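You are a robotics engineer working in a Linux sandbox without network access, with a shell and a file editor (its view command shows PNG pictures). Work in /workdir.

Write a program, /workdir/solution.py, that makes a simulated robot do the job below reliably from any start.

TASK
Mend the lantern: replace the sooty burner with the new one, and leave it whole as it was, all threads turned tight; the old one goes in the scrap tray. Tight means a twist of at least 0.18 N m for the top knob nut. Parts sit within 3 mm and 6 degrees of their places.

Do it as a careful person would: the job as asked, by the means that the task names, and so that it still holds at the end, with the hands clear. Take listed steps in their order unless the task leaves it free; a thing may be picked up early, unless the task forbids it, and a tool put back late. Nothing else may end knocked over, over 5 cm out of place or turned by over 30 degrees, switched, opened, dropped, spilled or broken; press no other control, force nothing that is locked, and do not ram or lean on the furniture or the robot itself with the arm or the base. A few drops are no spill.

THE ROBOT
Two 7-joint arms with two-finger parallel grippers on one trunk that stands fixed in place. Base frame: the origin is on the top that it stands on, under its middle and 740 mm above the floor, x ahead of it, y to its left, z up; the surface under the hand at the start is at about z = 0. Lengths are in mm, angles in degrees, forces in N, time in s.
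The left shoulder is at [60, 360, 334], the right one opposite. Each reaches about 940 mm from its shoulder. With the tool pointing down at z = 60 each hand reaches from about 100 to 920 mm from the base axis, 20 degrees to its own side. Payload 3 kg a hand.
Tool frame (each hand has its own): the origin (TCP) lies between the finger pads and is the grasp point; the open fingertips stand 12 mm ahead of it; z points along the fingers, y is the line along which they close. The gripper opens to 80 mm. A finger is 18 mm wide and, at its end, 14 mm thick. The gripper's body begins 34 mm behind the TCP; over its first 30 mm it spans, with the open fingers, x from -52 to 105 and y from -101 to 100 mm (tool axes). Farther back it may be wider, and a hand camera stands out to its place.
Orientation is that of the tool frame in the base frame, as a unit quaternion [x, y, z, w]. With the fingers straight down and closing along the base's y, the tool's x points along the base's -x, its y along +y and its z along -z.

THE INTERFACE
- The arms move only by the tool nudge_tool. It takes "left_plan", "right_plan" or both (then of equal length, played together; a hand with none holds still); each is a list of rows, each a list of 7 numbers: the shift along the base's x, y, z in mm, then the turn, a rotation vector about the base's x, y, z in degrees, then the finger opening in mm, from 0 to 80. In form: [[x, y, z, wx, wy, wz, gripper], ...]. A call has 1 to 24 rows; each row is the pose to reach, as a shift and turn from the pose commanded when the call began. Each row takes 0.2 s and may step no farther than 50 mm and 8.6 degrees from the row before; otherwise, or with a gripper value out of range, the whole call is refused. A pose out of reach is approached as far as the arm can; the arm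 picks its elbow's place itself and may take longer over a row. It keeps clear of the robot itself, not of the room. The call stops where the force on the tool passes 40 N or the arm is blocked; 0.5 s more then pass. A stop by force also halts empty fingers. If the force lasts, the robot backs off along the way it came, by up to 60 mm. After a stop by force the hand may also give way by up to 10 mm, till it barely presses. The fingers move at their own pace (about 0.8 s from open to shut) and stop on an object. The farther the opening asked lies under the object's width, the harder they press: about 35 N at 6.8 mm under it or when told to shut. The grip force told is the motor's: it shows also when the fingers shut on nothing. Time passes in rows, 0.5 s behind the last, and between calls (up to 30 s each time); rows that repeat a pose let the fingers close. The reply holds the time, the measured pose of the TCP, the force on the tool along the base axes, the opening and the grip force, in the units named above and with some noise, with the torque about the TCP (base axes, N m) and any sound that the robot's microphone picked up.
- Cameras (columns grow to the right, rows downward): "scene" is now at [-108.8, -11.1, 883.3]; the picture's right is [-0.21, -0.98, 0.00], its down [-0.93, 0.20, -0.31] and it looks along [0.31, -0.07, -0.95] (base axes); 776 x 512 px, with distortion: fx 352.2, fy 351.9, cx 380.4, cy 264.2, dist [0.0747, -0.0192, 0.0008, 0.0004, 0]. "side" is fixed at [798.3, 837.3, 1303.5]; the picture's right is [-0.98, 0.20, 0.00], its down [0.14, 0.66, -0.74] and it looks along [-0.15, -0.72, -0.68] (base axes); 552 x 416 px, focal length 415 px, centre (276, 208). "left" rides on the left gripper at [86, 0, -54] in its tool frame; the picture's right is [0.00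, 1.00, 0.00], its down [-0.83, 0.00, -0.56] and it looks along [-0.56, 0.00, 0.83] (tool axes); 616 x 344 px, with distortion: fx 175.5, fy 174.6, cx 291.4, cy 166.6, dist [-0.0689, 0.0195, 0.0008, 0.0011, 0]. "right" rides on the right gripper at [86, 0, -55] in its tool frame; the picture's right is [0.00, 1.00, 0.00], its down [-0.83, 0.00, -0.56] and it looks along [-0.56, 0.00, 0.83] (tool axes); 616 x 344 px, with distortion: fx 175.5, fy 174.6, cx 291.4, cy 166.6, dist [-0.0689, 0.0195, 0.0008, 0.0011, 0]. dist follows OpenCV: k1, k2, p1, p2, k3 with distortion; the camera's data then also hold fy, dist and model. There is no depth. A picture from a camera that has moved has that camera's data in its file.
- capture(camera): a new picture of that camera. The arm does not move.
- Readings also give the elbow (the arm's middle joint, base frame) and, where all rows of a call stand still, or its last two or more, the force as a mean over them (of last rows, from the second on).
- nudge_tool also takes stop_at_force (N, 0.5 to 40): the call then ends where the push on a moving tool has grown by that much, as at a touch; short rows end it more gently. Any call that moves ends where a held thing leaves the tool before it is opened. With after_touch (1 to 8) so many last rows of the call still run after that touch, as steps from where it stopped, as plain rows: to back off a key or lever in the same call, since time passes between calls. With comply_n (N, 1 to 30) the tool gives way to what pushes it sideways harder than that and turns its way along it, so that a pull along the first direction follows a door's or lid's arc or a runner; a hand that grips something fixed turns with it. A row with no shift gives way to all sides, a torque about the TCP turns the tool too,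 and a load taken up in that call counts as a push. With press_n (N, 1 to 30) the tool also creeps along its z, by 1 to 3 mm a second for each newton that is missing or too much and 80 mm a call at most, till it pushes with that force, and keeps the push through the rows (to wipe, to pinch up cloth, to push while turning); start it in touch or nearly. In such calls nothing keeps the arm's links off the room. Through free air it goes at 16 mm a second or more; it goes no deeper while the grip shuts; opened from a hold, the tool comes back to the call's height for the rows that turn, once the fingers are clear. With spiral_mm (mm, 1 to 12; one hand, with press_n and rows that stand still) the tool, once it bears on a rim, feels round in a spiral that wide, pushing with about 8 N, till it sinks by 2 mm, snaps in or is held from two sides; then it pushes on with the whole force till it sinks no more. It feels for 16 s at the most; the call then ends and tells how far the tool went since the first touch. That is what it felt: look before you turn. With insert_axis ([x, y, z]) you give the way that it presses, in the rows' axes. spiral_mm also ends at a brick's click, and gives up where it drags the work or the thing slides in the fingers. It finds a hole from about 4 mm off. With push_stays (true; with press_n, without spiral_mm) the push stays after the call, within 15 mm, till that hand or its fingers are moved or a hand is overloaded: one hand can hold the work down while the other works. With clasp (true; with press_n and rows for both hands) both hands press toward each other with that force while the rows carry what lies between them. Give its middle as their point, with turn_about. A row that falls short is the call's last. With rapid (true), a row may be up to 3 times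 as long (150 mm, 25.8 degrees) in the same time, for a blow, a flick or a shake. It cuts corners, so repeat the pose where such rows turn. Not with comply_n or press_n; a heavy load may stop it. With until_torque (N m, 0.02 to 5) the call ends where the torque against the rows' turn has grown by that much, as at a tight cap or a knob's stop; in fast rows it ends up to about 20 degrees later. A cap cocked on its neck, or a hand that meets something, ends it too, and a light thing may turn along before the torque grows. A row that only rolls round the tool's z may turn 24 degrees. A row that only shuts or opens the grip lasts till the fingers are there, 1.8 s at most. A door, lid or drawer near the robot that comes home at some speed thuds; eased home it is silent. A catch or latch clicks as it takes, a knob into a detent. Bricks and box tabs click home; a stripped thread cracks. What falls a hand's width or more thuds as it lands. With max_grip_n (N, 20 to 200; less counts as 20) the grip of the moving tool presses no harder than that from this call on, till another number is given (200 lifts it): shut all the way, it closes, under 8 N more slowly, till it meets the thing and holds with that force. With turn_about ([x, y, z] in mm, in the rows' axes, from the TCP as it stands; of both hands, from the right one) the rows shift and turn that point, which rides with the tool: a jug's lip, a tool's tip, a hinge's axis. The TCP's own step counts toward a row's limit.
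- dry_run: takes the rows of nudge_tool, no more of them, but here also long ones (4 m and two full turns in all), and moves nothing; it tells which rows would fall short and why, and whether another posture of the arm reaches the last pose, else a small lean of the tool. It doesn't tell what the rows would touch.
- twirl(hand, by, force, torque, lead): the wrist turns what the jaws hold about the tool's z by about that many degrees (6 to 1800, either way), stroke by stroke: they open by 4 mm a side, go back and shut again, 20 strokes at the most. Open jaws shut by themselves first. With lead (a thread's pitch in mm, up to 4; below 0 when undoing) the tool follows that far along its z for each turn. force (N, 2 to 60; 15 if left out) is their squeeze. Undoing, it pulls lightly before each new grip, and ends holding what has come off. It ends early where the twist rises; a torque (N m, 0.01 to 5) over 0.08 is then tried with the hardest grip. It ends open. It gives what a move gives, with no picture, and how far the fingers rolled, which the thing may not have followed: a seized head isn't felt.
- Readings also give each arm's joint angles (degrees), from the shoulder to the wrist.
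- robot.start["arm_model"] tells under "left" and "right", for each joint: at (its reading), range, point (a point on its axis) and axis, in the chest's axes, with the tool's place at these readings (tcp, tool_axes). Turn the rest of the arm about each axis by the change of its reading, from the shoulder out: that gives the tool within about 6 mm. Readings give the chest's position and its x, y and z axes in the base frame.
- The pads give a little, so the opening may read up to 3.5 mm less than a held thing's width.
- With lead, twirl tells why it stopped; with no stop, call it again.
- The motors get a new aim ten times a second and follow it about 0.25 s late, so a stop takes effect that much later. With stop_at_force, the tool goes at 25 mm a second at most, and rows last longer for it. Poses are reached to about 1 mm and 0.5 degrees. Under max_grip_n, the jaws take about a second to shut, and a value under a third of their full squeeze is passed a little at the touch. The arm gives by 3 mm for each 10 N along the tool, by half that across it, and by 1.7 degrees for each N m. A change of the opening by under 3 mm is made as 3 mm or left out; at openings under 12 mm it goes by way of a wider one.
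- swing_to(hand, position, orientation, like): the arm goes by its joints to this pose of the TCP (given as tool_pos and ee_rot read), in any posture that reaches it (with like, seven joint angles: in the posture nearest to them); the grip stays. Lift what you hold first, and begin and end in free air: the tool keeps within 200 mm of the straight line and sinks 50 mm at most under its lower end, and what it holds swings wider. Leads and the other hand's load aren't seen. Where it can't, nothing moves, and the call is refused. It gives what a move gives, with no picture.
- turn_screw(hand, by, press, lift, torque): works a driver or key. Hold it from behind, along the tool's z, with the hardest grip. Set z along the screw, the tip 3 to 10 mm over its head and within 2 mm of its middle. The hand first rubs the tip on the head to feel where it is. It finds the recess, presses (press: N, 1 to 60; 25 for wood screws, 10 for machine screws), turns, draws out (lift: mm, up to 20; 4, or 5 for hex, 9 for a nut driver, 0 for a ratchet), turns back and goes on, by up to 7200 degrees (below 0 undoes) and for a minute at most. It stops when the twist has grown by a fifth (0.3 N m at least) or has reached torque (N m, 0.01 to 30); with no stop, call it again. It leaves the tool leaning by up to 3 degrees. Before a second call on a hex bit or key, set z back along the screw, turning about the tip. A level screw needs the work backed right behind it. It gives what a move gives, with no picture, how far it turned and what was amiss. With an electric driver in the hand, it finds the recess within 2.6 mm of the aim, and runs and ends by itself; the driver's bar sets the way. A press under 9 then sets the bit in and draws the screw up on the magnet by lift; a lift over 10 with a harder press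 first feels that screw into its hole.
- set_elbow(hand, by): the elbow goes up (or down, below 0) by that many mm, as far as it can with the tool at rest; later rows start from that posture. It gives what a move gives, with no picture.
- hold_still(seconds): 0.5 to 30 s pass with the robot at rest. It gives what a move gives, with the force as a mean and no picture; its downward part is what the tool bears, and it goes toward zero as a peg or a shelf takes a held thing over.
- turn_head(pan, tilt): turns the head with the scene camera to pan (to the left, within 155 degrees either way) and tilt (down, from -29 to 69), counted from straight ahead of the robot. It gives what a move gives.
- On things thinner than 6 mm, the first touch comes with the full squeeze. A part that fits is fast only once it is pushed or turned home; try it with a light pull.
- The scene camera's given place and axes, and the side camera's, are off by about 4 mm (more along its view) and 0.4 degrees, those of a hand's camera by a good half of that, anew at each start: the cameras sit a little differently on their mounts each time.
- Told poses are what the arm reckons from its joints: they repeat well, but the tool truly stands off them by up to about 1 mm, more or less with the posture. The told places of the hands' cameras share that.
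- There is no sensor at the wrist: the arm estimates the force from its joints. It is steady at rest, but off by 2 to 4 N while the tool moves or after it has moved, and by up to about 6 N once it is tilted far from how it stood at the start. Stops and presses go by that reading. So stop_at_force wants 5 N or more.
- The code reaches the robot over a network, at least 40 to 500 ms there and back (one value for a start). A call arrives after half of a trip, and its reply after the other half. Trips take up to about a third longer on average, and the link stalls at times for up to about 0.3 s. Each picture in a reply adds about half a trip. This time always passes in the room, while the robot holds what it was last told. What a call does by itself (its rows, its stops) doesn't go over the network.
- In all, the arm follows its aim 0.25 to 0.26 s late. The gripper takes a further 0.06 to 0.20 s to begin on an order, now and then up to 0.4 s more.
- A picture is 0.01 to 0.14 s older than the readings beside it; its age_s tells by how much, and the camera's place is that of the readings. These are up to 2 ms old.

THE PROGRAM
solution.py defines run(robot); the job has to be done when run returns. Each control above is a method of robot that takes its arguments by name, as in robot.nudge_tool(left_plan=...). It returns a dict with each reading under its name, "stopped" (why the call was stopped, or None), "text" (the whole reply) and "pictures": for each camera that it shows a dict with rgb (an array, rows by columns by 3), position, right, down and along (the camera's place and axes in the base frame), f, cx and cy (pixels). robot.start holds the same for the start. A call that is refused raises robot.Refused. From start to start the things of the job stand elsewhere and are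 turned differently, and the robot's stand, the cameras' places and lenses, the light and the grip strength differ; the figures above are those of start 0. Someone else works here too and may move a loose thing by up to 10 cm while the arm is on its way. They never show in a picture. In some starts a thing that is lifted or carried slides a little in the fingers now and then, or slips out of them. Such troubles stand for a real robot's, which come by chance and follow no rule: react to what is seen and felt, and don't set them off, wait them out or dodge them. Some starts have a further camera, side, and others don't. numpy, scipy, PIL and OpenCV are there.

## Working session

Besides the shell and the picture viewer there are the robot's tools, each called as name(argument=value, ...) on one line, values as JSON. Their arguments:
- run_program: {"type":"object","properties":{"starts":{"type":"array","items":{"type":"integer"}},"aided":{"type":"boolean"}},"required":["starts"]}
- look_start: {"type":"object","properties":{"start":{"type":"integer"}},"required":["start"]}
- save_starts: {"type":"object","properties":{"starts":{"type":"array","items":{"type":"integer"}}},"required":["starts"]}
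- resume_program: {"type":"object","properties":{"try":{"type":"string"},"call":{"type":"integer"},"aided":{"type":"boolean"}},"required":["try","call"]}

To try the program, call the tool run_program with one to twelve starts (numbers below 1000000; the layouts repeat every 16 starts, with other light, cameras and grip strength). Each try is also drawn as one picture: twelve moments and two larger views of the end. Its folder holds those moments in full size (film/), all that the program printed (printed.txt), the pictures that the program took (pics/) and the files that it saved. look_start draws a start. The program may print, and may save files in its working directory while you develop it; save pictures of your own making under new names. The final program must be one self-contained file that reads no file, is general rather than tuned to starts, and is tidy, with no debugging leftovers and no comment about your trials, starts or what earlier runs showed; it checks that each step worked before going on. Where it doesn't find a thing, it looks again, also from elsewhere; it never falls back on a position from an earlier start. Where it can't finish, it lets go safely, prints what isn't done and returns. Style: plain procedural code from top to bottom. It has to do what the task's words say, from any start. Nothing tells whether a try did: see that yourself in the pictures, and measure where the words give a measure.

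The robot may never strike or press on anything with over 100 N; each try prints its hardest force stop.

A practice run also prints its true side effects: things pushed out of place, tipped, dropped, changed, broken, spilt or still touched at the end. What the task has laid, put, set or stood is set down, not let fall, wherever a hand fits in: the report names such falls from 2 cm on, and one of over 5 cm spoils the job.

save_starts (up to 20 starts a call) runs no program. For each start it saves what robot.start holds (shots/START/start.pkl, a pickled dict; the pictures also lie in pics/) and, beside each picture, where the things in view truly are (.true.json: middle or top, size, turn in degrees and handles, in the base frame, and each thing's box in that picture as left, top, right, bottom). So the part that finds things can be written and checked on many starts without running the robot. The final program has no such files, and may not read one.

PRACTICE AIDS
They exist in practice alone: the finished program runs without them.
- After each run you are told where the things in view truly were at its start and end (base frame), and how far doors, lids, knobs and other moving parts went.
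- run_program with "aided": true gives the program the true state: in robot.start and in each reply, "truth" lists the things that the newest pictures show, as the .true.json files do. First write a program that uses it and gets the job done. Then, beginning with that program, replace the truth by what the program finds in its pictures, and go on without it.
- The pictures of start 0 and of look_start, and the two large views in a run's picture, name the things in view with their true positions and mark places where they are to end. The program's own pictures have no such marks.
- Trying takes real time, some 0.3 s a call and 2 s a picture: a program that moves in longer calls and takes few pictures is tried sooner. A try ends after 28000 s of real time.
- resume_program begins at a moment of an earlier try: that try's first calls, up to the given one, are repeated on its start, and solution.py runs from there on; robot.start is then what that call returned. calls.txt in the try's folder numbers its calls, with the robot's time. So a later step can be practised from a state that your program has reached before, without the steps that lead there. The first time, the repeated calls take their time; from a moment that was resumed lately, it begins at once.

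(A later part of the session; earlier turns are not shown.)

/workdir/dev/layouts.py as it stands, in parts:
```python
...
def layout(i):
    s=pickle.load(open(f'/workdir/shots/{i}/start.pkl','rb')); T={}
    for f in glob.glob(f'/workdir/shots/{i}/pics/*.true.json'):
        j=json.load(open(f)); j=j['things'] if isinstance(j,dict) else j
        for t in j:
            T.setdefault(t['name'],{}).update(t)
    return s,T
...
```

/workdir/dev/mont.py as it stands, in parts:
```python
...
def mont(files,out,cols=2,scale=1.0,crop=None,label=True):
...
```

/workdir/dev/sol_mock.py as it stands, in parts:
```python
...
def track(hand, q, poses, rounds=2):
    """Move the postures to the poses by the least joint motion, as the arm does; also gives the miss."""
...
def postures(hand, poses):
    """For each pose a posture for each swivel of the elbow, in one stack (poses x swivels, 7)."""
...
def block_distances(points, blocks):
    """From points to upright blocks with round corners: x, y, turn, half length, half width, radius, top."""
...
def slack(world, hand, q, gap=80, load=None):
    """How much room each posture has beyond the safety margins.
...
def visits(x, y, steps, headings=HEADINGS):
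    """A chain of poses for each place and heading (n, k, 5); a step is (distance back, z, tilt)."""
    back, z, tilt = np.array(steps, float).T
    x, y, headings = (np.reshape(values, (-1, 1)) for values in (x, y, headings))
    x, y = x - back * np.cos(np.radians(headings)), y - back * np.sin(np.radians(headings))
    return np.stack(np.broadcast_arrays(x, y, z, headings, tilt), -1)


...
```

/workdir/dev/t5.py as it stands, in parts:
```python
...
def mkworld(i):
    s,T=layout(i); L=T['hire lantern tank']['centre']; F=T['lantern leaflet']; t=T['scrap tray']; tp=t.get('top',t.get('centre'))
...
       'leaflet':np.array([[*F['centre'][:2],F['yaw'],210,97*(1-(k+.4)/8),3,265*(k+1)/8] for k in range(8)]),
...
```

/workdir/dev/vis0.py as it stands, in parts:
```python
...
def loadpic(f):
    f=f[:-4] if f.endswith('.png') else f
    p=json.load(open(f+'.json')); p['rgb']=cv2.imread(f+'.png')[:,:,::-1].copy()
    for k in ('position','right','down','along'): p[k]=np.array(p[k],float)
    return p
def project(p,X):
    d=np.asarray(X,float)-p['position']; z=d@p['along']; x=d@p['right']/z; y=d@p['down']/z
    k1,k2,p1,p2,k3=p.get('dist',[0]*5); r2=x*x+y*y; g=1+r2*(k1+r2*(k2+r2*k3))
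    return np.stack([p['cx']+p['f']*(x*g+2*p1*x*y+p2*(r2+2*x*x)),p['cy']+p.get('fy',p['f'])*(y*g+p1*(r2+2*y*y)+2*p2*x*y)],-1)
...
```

```bash
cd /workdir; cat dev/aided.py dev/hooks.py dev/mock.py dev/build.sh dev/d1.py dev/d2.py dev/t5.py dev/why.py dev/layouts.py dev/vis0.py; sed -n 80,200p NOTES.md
```

```text
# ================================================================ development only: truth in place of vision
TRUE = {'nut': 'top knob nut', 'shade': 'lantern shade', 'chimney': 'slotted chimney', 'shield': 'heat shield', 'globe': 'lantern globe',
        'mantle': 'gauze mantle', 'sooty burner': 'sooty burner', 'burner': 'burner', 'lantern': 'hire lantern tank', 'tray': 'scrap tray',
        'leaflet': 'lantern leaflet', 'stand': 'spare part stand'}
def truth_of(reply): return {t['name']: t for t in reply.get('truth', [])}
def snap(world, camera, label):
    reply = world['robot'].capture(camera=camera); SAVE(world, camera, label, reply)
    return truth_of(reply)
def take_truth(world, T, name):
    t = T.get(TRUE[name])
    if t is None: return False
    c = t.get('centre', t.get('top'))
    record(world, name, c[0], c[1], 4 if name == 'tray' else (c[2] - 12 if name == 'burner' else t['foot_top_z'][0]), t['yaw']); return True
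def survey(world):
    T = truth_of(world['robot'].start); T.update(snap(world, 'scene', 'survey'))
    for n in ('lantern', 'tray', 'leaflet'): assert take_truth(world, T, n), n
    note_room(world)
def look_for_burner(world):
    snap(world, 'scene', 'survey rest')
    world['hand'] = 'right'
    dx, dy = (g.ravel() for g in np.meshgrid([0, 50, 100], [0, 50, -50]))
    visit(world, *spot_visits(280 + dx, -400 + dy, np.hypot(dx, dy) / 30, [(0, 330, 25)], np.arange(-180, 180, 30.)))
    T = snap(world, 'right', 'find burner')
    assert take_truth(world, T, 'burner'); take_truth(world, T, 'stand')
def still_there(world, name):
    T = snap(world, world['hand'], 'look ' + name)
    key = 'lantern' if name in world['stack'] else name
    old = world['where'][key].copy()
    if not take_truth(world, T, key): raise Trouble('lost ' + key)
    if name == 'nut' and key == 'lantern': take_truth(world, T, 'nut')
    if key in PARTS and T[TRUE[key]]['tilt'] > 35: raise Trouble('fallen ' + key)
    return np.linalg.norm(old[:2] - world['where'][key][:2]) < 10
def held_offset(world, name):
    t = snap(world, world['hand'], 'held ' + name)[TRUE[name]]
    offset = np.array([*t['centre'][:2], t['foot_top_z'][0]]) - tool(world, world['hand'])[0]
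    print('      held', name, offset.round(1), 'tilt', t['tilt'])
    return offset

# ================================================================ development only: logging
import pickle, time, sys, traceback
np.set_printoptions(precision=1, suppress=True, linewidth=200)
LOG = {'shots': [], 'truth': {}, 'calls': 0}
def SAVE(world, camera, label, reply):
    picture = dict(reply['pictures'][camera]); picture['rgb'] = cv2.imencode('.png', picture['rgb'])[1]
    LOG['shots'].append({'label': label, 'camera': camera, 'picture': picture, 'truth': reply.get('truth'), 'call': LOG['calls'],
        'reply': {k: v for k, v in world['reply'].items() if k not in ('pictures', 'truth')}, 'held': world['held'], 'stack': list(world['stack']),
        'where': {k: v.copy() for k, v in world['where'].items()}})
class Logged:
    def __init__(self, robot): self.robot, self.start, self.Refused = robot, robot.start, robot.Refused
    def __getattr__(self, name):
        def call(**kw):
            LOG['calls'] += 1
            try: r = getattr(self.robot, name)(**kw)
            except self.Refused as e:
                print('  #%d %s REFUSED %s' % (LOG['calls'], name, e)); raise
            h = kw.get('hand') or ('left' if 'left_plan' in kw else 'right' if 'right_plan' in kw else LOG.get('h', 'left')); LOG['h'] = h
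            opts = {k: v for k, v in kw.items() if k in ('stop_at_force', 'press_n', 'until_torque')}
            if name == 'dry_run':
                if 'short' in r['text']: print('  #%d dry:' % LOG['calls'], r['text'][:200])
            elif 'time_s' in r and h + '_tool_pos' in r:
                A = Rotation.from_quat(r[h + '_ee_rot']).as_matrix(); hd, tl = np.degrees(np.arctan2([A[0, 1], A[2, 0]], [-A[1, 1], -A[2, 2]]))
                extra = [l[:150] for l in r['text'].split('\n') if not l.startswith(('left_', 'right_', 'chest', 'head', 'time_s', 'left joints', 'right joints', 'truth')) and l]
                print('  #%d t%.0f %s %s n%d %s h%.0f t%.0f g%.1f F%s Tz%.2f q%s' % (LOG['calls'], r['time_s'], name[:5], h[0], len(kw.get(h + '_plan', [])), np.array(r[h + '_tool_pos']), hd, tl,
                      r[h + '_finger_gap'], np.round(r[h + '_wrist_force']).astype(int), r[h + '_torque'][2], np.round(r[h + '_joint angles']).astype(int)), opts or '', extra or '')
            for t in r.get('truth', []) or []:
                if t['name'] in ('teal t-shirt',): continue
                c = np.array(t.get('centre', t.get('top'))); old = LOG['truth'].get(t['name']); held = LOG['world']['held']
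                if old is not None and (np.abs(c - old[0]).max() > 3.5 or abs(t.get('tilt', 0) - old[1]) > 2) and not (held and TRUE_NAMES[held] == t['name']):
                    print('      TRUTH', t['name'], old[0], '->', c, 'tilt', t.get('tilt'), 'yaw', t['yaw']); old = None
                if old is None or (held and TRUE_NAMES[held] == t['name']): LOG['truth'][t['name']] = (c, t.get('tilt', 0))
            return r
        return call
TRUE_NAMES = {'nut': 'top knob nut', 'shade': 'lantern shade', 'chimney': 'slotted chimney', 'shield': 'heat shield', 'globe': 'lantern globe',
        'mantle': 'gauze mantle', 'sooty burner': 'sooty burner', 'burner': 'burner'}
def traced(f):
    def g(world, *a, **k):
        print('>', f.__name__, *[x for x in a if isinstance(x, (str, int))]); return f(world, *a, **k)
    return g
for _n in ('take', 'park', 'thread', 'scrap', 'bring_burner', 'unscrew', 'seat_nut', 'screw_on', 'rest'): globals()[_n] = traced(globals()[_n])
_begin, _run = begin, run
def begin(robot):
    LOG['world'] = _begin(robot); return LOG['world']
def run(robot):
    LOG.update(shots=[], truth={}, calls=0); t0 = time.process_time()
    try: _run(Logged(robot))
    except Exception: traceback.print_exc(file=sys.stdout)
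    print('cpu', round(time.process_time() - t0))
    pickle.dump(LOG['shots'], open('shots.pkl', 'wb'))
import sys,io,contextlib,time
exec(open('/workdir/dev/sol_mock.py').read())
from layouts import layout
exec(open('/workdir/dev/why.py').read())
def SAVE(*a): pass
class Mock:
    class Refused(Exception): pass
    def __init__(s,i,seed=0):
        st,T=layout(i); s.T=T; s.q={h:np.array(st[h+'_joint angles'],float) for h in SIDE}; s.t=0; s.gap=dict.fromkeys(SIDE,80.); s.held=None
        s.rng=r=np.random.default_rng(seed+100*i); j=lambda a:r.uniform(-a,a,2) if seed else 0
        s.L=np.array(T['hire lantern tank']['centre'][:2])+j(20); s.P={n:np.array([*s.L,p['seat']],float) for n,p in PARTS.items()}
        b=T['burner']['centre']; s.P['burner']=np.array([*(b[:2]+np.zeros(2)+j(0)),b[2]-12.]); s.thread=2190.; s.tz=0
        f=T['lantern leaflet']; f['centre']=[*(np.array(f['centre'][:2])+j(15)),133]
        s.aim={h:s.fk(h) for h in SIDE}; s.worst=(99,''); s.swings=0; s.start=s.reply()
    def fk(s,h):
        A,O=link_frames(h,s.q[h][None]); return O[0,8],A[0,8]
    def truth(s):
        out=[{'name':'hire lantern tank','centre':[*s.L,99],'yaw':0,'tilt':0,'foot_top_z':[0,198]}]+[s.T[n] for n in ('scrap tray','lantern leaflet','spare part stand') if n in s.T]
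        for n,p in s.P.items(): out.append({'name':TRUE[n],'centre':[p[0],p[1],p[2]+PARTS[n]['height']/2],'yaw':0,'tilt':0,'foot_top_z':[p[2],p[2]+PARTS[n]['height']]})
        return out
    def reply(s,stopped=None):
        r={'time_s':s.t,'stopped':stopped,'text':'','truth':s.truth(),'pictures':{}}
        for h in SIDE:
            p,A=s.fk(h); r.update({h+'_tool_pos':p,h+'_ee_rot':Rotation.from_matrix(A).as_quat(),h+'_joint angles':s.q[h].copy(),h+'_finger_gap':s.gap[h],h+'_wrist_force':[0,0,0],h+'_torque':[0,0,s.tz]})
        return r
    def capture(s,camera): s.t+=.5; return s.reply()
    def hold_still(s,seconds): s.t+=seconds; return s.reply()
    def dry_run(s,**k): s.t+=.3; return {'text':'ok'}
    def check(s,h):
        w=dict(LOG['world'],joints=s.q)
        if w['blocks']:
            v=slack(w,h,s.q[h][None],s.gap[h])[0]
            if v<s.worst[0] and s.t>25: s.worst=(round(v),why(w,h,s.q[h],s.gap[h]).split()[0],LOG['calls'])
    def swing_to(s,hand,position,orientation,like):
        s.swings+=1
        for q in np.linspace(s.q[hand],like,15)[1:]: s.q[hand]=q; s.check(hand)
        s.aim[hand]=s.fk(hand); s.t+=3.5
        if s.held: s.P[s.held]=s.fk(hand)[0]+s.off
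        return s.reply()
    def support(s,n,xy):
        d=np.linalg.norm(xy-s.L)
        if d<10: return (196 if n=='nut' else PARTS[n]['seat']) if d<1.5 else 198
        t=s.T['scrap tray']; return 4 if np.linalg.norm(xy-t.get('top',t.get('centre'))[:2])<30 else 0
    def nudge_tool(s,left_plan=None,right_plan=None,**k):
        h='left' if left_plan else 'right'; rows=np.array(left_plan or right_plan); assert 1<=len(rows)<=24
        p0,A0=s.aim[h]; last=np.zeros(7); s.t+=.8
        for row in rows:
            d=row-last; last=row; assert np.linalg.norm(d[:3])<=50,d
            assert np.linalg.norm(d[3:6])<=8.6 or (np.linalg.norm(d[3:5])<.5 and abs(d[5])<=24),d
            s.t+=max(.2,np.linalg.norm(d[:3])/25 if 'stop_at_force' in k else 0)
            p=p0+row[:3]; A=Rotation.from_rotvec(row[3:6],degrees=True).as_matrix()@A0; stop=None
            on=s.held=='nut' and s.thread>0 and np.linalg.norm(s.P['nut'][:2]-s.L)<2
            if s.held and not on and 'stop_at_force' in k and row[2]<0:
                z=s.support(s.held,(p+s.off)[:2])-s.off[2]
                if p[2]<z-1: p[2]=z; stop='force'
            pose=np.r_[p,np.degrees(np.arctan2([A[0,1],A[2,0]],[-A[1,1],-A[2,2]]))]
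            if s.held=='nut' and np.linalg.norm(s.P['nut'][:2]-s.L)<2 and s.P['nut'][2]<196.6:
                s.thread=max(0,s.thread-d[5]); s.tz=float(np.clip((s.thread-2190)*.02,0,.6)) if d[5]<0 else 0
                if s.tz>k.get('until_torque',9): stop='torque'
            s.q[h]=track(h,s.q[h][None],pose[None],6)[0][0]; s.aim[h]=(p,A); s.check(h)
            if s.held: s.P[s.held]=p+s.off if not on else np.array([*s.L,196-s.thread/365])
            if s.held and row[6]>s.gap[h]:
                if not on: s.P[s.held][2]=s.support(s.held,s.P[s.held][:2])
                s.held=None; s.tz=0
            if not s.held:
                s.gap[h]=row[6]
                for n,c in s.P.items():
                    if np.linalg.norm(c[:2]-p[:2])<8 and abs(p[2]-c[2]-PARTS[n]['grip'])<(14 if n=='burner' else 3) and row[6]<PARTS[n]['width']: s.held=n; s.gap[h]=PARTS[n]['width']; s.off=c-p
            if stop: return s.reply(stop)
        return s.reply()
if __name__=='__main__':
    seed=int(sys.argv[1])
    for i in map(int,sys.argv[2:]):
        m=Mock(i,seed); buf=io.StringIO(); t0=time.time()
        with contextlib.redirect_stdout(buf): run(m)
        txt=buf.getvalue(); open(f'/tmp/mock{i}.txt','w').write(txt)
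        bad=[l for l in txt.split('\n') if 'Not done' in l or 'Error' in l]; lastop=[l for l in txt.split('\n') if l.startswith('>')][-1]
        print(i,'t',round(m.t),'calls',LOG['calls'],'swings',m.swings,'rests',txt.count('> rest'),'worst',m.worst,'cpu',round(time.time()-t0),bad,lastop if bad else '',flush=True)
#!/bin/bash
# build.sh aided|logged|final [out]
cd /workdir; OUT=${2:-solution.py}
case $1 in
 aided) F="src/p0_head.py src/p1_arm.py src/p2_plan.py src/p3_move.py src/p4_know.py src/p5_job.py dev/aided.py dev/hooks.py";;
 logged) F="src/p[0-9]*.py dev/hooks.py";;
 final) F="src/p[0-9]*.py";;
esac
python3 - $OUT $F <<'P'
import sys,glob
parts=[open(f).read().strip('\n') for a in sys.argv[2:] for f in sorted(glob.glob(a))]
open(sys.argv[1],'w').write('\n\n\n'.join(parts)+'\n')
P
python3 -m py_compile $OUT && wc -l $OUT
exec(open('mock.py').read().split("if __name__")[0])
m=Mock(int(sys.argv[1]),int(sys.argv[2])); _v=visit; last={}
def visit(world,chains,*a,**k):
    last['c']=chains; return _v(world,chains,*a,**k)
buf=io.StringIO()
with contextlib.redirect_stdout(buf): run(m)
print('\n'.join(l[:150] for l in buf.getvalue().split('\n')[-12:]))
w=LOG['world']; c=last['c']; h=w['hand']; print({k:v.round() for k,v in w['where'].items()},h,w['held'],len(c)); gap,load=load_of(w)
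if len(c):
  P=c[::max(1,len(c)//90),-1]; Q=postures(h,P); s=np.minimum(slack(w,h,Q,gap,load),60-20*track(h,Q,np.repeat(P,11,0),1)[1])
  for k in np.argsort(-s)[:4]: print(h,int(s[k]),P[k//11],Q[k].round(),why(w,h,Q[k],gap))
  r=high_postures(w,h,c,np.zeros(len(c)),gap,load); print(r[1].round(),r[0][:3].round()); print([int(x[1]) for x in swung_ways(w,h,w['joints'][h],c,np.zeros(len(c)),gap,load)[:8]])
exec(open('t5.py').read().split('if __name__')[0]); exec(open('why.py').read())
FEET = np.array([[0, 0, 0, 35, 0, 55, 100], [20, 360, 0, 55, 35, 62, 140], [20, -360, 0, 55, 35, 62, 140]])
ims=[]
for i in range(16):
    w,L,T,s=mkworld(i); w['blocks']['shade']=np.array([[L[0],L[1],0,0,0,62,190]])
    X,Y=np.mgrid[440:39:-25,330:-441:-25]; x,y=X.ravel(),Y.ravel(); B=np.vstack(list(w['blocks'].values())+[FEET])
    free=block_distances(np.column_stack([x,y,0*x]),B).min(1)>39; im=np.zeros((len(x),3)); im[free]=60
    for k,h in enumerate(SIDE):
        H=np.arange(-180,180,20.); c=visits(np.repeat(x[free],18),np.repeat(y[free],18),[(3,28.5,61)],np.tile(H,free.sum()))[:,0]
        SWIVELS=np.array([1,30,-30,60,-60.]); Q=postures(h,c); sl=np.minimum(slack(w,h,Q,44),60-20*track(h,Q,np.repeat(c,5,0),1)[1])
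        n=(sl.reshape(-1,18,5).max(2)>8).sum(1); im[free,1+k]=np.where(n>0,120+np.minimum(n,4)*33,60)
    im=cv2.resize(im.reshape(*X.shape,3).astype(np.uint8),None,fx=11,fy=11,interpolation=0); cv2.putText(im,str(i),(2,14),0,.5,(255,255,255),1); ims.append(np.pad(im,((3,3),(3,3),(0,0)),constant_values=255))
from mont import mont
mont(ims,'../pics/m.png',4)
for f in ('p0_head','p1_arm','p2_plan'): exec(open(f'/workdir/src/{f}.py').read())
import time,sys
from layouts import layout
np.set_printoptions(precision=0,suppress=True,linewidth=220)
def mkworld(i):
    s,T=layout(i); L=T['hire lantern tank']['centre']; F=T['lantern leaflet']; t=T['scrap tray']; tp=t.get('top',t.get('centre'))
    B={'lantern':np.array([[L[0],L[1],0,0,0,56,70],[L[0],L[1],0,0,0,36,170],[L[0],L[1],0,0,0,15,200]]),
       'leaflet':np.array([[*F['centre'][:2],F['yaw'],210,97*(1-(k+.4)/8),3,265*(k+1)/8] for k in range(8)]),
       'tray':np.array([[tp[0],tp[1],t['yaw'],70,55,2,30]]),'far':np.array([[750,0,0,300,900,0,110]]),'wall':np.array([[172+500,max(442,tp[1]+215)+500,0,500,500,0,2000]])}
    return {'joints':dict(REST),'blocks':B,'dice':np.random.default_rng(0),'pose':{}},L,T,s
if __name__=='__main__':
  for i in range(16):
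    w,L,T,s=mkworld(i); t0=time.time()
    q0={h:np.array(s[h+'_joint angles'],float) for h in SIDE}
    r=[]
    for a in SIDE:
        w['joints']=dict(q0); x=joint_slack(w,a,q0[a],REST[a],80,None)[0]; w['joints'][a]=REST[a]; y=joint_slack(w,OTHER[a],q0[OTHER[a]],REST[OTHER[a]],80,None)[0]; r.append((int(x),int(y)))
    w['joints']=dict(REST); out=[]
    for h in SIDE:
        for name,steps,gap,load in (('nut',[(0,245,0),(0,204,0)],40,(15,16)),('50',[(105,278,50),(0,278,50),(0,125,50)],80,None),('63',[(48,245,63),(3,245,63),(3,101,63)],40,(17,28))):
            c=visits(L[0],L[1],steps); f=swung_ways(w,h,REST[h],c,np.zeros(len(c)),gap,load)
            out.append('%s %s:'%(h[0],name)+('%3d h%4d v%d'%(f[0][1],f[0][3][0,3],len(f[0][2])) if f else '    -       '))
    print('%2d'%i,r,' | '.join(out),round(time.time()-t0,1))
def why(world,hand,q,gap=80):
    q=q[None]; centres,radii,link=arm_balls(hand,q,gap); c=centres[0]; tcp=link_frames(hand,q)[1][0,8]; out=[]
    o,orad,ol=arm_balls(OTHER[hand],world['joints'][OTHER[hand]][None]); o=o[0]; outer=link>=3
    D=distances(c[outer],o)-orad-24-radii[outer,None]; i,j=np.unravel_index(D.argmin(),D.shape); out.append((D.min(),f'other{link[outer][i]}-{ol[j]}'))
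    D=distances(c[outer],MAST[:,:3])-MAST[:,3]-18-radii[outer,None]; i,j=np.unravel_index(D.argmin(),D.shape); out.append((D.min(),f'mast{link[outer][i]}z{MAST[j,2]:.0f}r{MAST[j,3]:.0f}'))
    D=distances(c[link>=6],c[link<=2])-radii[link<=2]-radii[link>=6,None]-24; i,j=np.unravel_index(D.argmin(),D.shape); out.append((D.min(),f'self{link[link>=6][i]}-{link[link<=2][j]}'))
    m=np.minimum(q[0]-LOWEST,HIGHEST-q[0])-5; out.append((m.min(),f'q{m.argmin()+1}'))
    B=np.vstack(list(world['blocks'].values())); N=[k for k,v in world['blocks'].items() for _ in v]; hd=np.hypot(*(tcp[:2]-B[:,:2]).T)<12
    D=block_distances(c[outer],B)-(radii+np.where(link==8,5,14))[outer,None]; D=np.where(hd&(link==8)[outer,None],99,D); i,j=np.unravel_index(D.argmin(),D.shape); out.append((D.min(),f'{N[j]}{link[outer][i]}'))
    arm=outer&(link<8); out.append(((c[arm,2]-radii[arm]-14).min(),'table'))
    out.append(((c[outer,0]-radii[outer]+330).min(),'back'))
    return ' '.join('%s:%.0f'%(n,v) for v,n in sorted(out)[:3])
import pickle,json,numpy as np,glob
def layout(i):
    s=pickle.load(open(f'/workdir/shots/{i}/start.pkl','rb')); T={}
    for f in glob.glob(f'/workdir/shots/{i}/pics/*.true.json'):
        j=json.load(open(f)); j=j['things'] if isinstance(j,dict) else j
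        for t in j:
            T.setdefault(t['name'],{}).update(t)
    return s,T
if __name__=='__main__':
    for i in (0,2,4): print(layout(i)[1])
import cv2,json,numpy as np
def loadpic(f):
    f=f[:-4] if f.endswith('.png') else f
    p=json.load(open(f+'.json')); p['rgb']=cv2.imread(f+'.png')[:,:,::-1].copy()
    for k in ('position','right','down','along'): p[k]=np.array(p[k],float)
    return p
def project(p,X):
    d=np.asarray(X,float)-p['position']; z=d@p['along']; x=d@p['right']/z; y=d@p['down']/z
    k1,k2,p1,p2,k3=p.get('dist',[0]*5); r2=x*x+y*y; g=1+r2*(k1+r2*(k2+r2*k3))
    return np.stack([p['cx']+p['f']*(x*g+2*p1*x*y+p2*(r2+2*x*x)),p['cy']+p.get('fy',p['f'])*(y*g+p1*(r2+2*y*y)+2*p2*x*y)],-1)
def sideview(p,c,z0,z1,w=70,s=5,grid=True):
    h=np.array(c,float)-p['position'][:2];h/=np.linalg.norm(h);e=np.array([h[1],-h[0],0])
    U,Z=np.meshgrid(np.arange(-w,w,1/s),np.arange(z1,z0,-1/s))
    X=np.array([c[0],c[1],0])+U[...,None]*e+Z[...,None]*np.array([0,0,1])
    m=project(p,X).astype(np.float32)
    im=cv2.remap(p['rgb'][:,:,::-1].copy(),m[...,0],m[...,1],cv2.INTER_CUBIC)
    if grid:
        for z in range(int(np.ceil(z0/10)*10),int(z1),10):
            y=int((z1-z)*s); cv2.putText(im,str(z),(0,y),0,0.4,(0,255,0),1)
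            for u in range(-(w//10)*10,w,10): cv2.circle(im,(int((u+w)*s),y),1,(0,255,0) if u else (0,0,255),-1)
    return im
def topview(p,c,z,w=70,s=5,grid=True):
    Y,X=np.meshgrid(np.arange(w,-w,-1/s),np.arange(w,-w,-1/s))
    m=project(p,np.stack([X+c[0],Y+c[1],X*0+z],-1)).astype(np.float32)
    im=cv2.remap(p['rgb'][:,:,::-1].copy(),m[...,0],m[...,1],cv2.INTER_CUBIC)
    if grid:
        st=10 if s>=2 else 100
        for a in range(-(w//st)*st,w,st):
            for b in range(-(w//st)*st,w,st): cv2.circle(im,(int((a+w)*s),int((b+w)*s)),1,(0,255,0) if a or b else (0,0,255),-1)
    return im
```

View /workdir/start0/pics/000_scene.png

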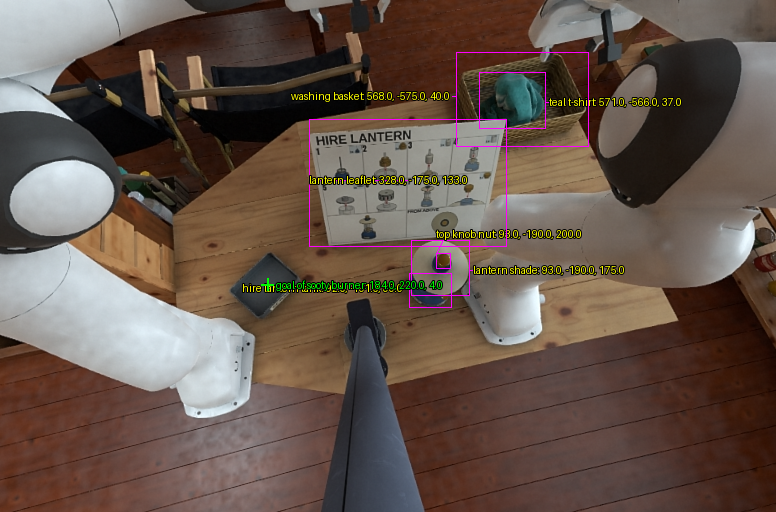

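View /workdir/start0/pics/000_side.png

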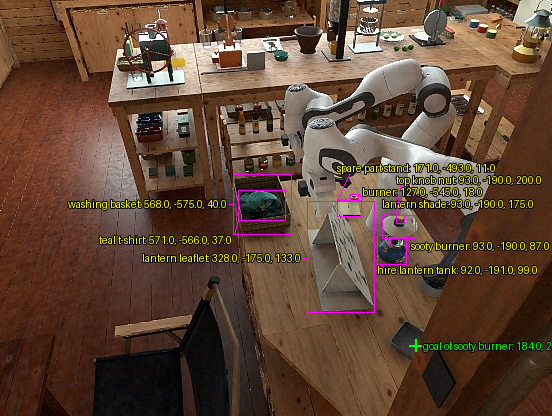

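```bash
cd /workdir/dev; cat > t9.py <<'E'
from layouts import layout
import numpy as np
for i in range(16):
    s,T=layout(i); o=[]
    for n,t in T.items():
        if n in ('top knob nut','lantern shade','slotted chimney','heat shield','lantern globe','gauze mantle','sooty burner'): continue
        c=t.get('centre',t.get('top'))
        if c is None: continue
        o.append('%s(%d,%d,y%d)'%(n.split()[-1][:6],c[0],c[1],t.get('yaw',0)))
    print(i,' '.join(sorted(o)))
print(layout(0)[1]['washing basket'])
E
python3 t9.py; cat mont.py
```

```text
0 basket(568,-575,y-90) burner(127,-545,y-15) leafle(328,-175,y-98) stand(171,-493,y-103) t-shir(571,-566,y0) tank(92,-191,y-157) tray(184,220,y-54)
1 basket(618,-425,y-90) burner(195,-345,y-171) leafle(440,58,y-82) stand(230,-383,y-115) t-shir(621,-416,y0) tank(164,-171,y-125) tray(229,334,y-98)
2 burner(193,-412,y-150) leafle(425,-141,y-87) tank(127,-193,y-62) tray(250,214,y-114)
3 basket(618,-525,y-90) burner(219,-375,y61) leafle(459,-136,y-86) stand(212,-427,y-73) t-shir(621,-516,y0) tank(105,-157,y-67) tray(244,222,y-79)
4 basket(618,-425,y-90) burner(247,-391,y113) leafle(345,-25,y-86) t-shir(621,-416,y0) tank(83,-134,y-77) tray(230,352,y-126)
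5 burner(245,-383,y-30) leafle(370,-116,y-77) t-shir(621,-516,y0) tank(81,-149,y-59) tray(209,228,y-110)
6 basket(618,-475,y-90) burner(248,-355,y147) leafle(409,-74,y-99) t-shir(621,-466,y0) tank(82,-199,y-91) tray(257,272,y-104)
7 burner(175,-282,y107) leafle(454,15,y-79) tank(204,44,y-130) tray(240,319,y-90)
8 burner(238,-306,y-25) leafle(424,-21,y-97) stand(241,-347,y-99) tank(21,-146,y-104) tray(244,356,y-110)
9 basket(618,-525,y-90) burner(260,-442,y173) leafle(454,-37,y-80) t-shir(621,-516,y0) tank(159,-174,y-103) tray(242,215,y-87)
10 burner(195,-335,y-146) leafle(376,14,y-91) stand(231,-336,y-102) t-shir(621,-416,y0) tank(87,-199,y-74) tray(225,337,y-105)
11 burner(176,-417,y-6) leafle(457,-44,y-101) tank(137,-22,y-114) tray(223,245,y-106)
12 basket(618,-575,y-90) burner(261,-476,y-50) leafle(418,-105,y-97) t-shir(621,-566,y0) tank(139,-105,y-160) tray(233,216,y-87)
13 burner(164,-265,y90) leafle(444,84,y-81) tank(129,128,y-147) tray(263,412,y-72)
14 basket(568,-575,y-90) burner(229,-538,y-37) leafle(390,-90,y-99) stand(189,-435,y-89) t-shir(571,-566,y0) tank(108,-140,y-83) tray(161,189,y-71)
15 basket(568,-575,y-90) burner(146,-481,y69) leafle(372,-171,y-80) stand(192,-521,y-111) t-shir(571,-566,y0) tank(27,-142,y-93) tray(225,196,y-70)
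{'name': 'washing basket', 'centre': [568.0, -575.0, 40.0], 'size': [300.0, 216.0, 80.0], 'yaw': -90.0, 'tilt': 0, 'foot_top_z': [0.0, 80.0], 'box': [26, 84, 192, 167]}
import sys,cv2,numpy as np
def mont(files,out,cols=2,scale=1.0,crop=None,label=True):
    ims=[]
    for f in files:
        im=cv2.imread(f) if isinstance(f,str) else f
        if crop: im=im[crop[1]:crop[3],crop[0]:crop[2]]
        im=cv2.resize(im,None,fx=scale,fy=scale,interpolation=cv2.INTER_CUBIC if scale>=1 else cv2.INTER_AREA)
        if label and isinstance(f,str): cv2.putText(im,f.split('/')[-1][:-4],(4,14),0,0.5,(0,255,0),1)
        ims.append(im)
    H=max(i.shape[0] for i in ims);W=max(i.shape[1] for i in ims)
    rows=(len(ims)+cols-1)//cols
    M=np.zeros((rows*H,cols*W,3),np.uint8)
    for k,i in enumerate(ims): M[k//cols*H:k//cols*H+i.shape[0],k%cols*W:k%cols*W+i.shape[1]]=i
    cv2.imwrite(out,M)
if __name__=='__main__':
    out,cols,scale,crop=sys.argv[1:5]
    mont(sys.argv[5:],out,int(cols),float(scale),None if crop=='-' else [int(x) for x in crop.split(',')])
```

```bash
cd /workdir/dev; cat > t10.py <<'E'
from vis0 import *
from mont import mont
ims=[]
for i in range(16):
    p=loadpic(f'/workdir/shots/{i}/pics/000_scene'); s=.32
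    Y,X=np.meshgrid(np.arange(600,-800,-1/s),np.arange(800,-150,-1/s))
    m=project(p,np.stack([X,Y,X*0],-1)).astype(np.float32); im=cv2.remap(p['rgb'][:,:,::-1].copy(),m[...,0],m[...,1],cv2.INTER_LINEAR)
    for x in range(0,800,100):
        for y in range(-700,600,100): cv2.circle(im,(int((600-y)*s),int((800-x)*s)),1,(0,255,0) if x and y else (0,0,255),-1)
    cv2.putText(im,str(i),(2,20),0,.7,(255,255,255),2); ims.append(im)
mont(ims,'../pics/m.png',4)
E
ls ../shots/0/pics; python3 t10.py
```

```text
000_left.json
000_left.png
000_left.true.json
000_right.json
000_right.png
000_right.true.json
000_scene.json
000_scene.png
000_scene.true.json
000_side.json
000_side.png
000_side.true.json
```

View /workdir/pics/m.png

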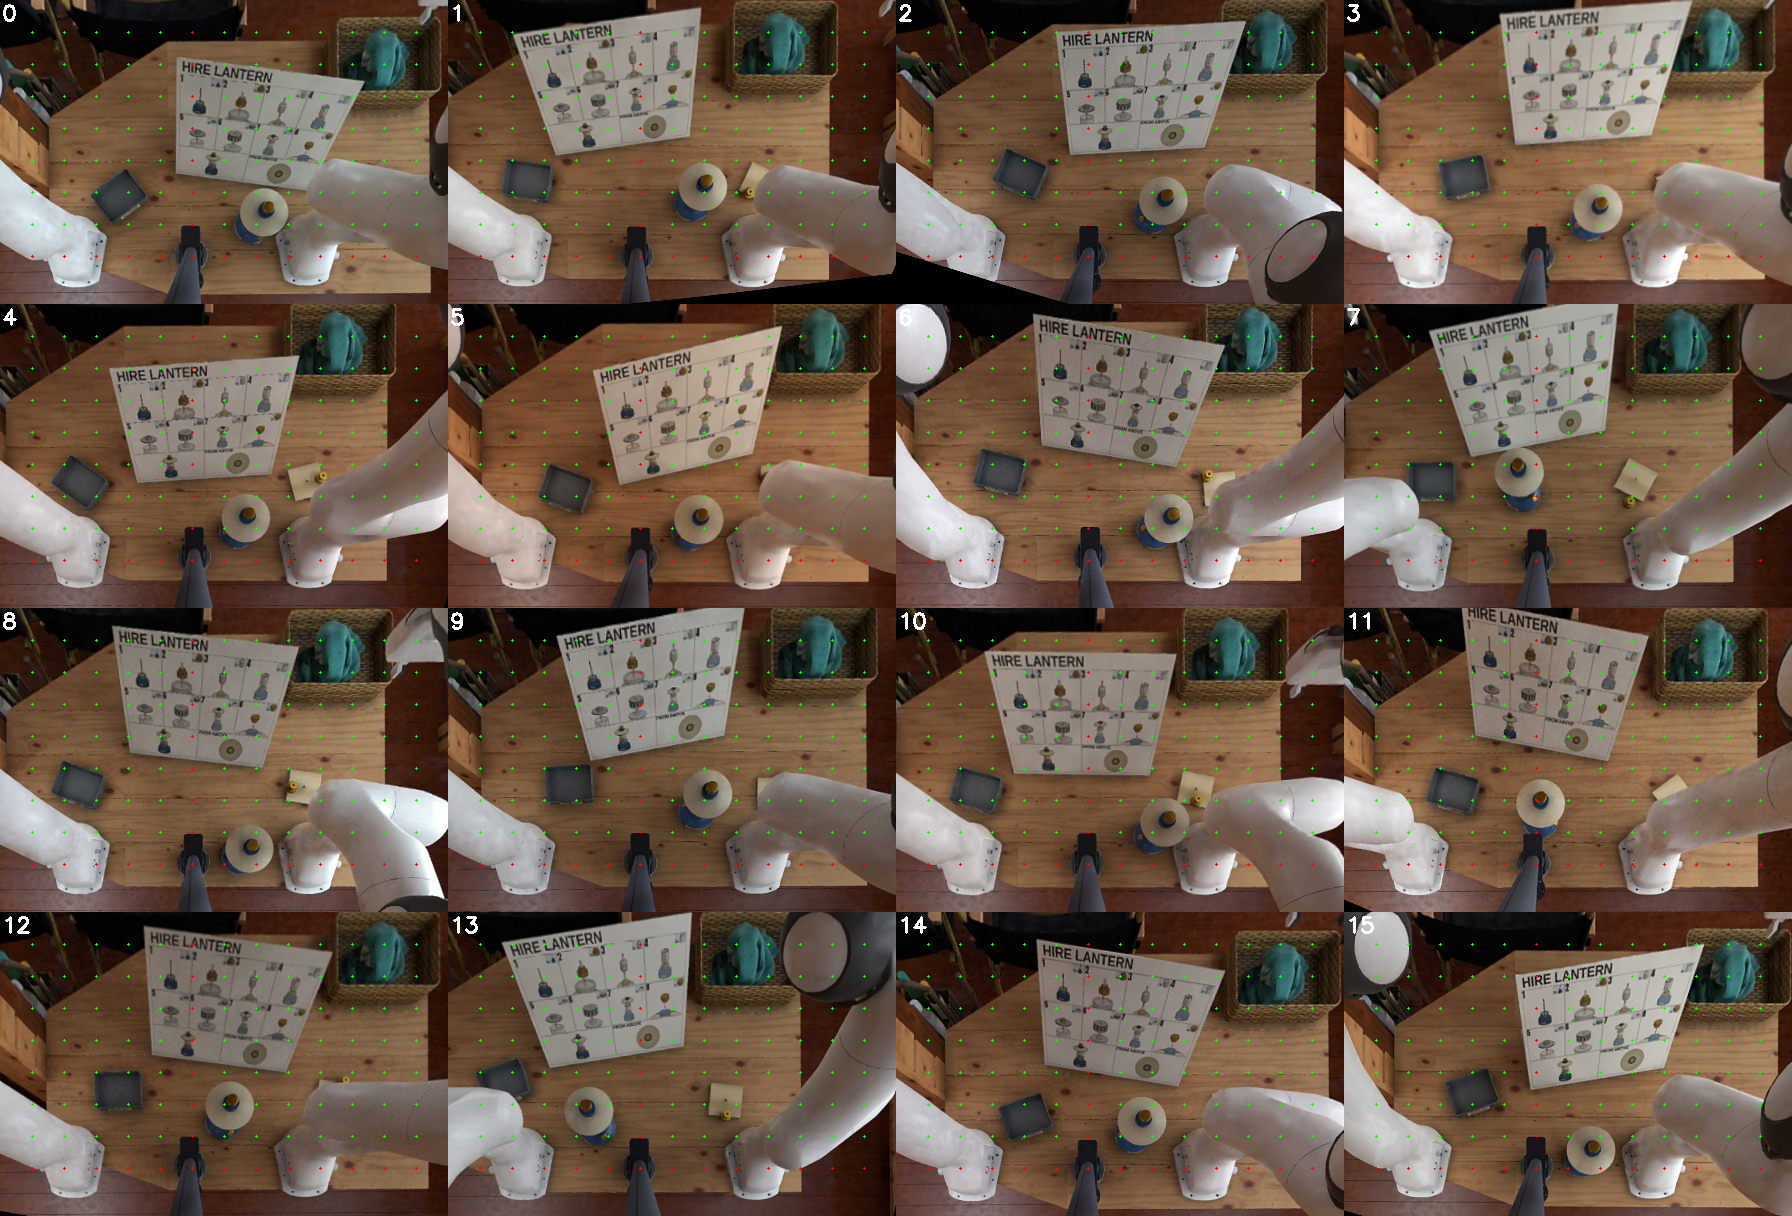

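```bash
cd /workdir/dev; cat > d2.py <<'E'
exec(open('t5.py').read().split('if __name__')[0]); exec(open('why.py').read())
FEET = np.array([[0, 0, 0, 35, 0, 55, 100], [20, 360, 0, 55, 35, 62, 140], [20, -360, 0, 55, 35, 62, 140]])
ims=[]; step=eval(sys.argv[1]); gap=float(sys.argv[2])
for i in range(16):
    w,L,T,s=mkworld(i); w['blocks']['shade']=np.array([[L[0],L[1],0,0,0,62,190]]); w['blocks']['far']=np.array([[750,-750,0,300,500,0,115],[1000,0,0,300,900,0,200]])
    X,Y=np.mgrid[590:39:-25,330:-441:-25]; x,y=X.ravel(),Y.ravel(); B=np.vstack(list(w['blocks'].values())+[FEET])
    free=(block_distances(np.column_stack([x,y,0*x]),B).min(1)>39)&(x+.63*y<650); im=np.zeros((len(x),3)); im[free]=60
    for k,h in enumerate(SIDE):
        H=np.arange(-180,180,20.); c=visits(np.repeat(x[free],18),np.repeat(y[free],18),[step],np.tile(H,free.sum()))[:,0]
        SWIVELS=np.array([1,30,-30,60,-60.]); Q=postures(h,c); sl=np.minimum(slack(w,h,Q,gap),60-20*track(h,Q,np.repeat(c,5,0),1)[1])
        n=(sl.reshape(-1,18,5).max(2)>8).sum(1); im[free,1+k]=np.where(n>0,120+np.minimum(n,4)*33,60)
    im=cv2.resize(im.reshape(*X.shape,3).astype(np.uint8),None,fx=9,fy=9,interpolation=0); cv2.putText(im,str(i),(2,14),0,.5,(255,255,255),1); ims.append(np.pad(im,((3,3),(3,3),(0,0)),constant_values=255))
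from mont import mont
mont(ims,sys.argv[3],4)
E
export OMP_NUM_THREADS=1; time (python3 d2.py "(3,28.5,61)" 44 ../pics/m.png & python3 d2.py "(0,22,50)" 73 ../pics/m2.png; wait)
```

```text
real	1m27.656s
user	2m14.105s
sys	0m35.828s
```

```bash
cd /workdir; python3 dev/mont.py pics/m3.png 2 0.8 - pics/m.png pics/m2.png
```

```text
(no output)
```

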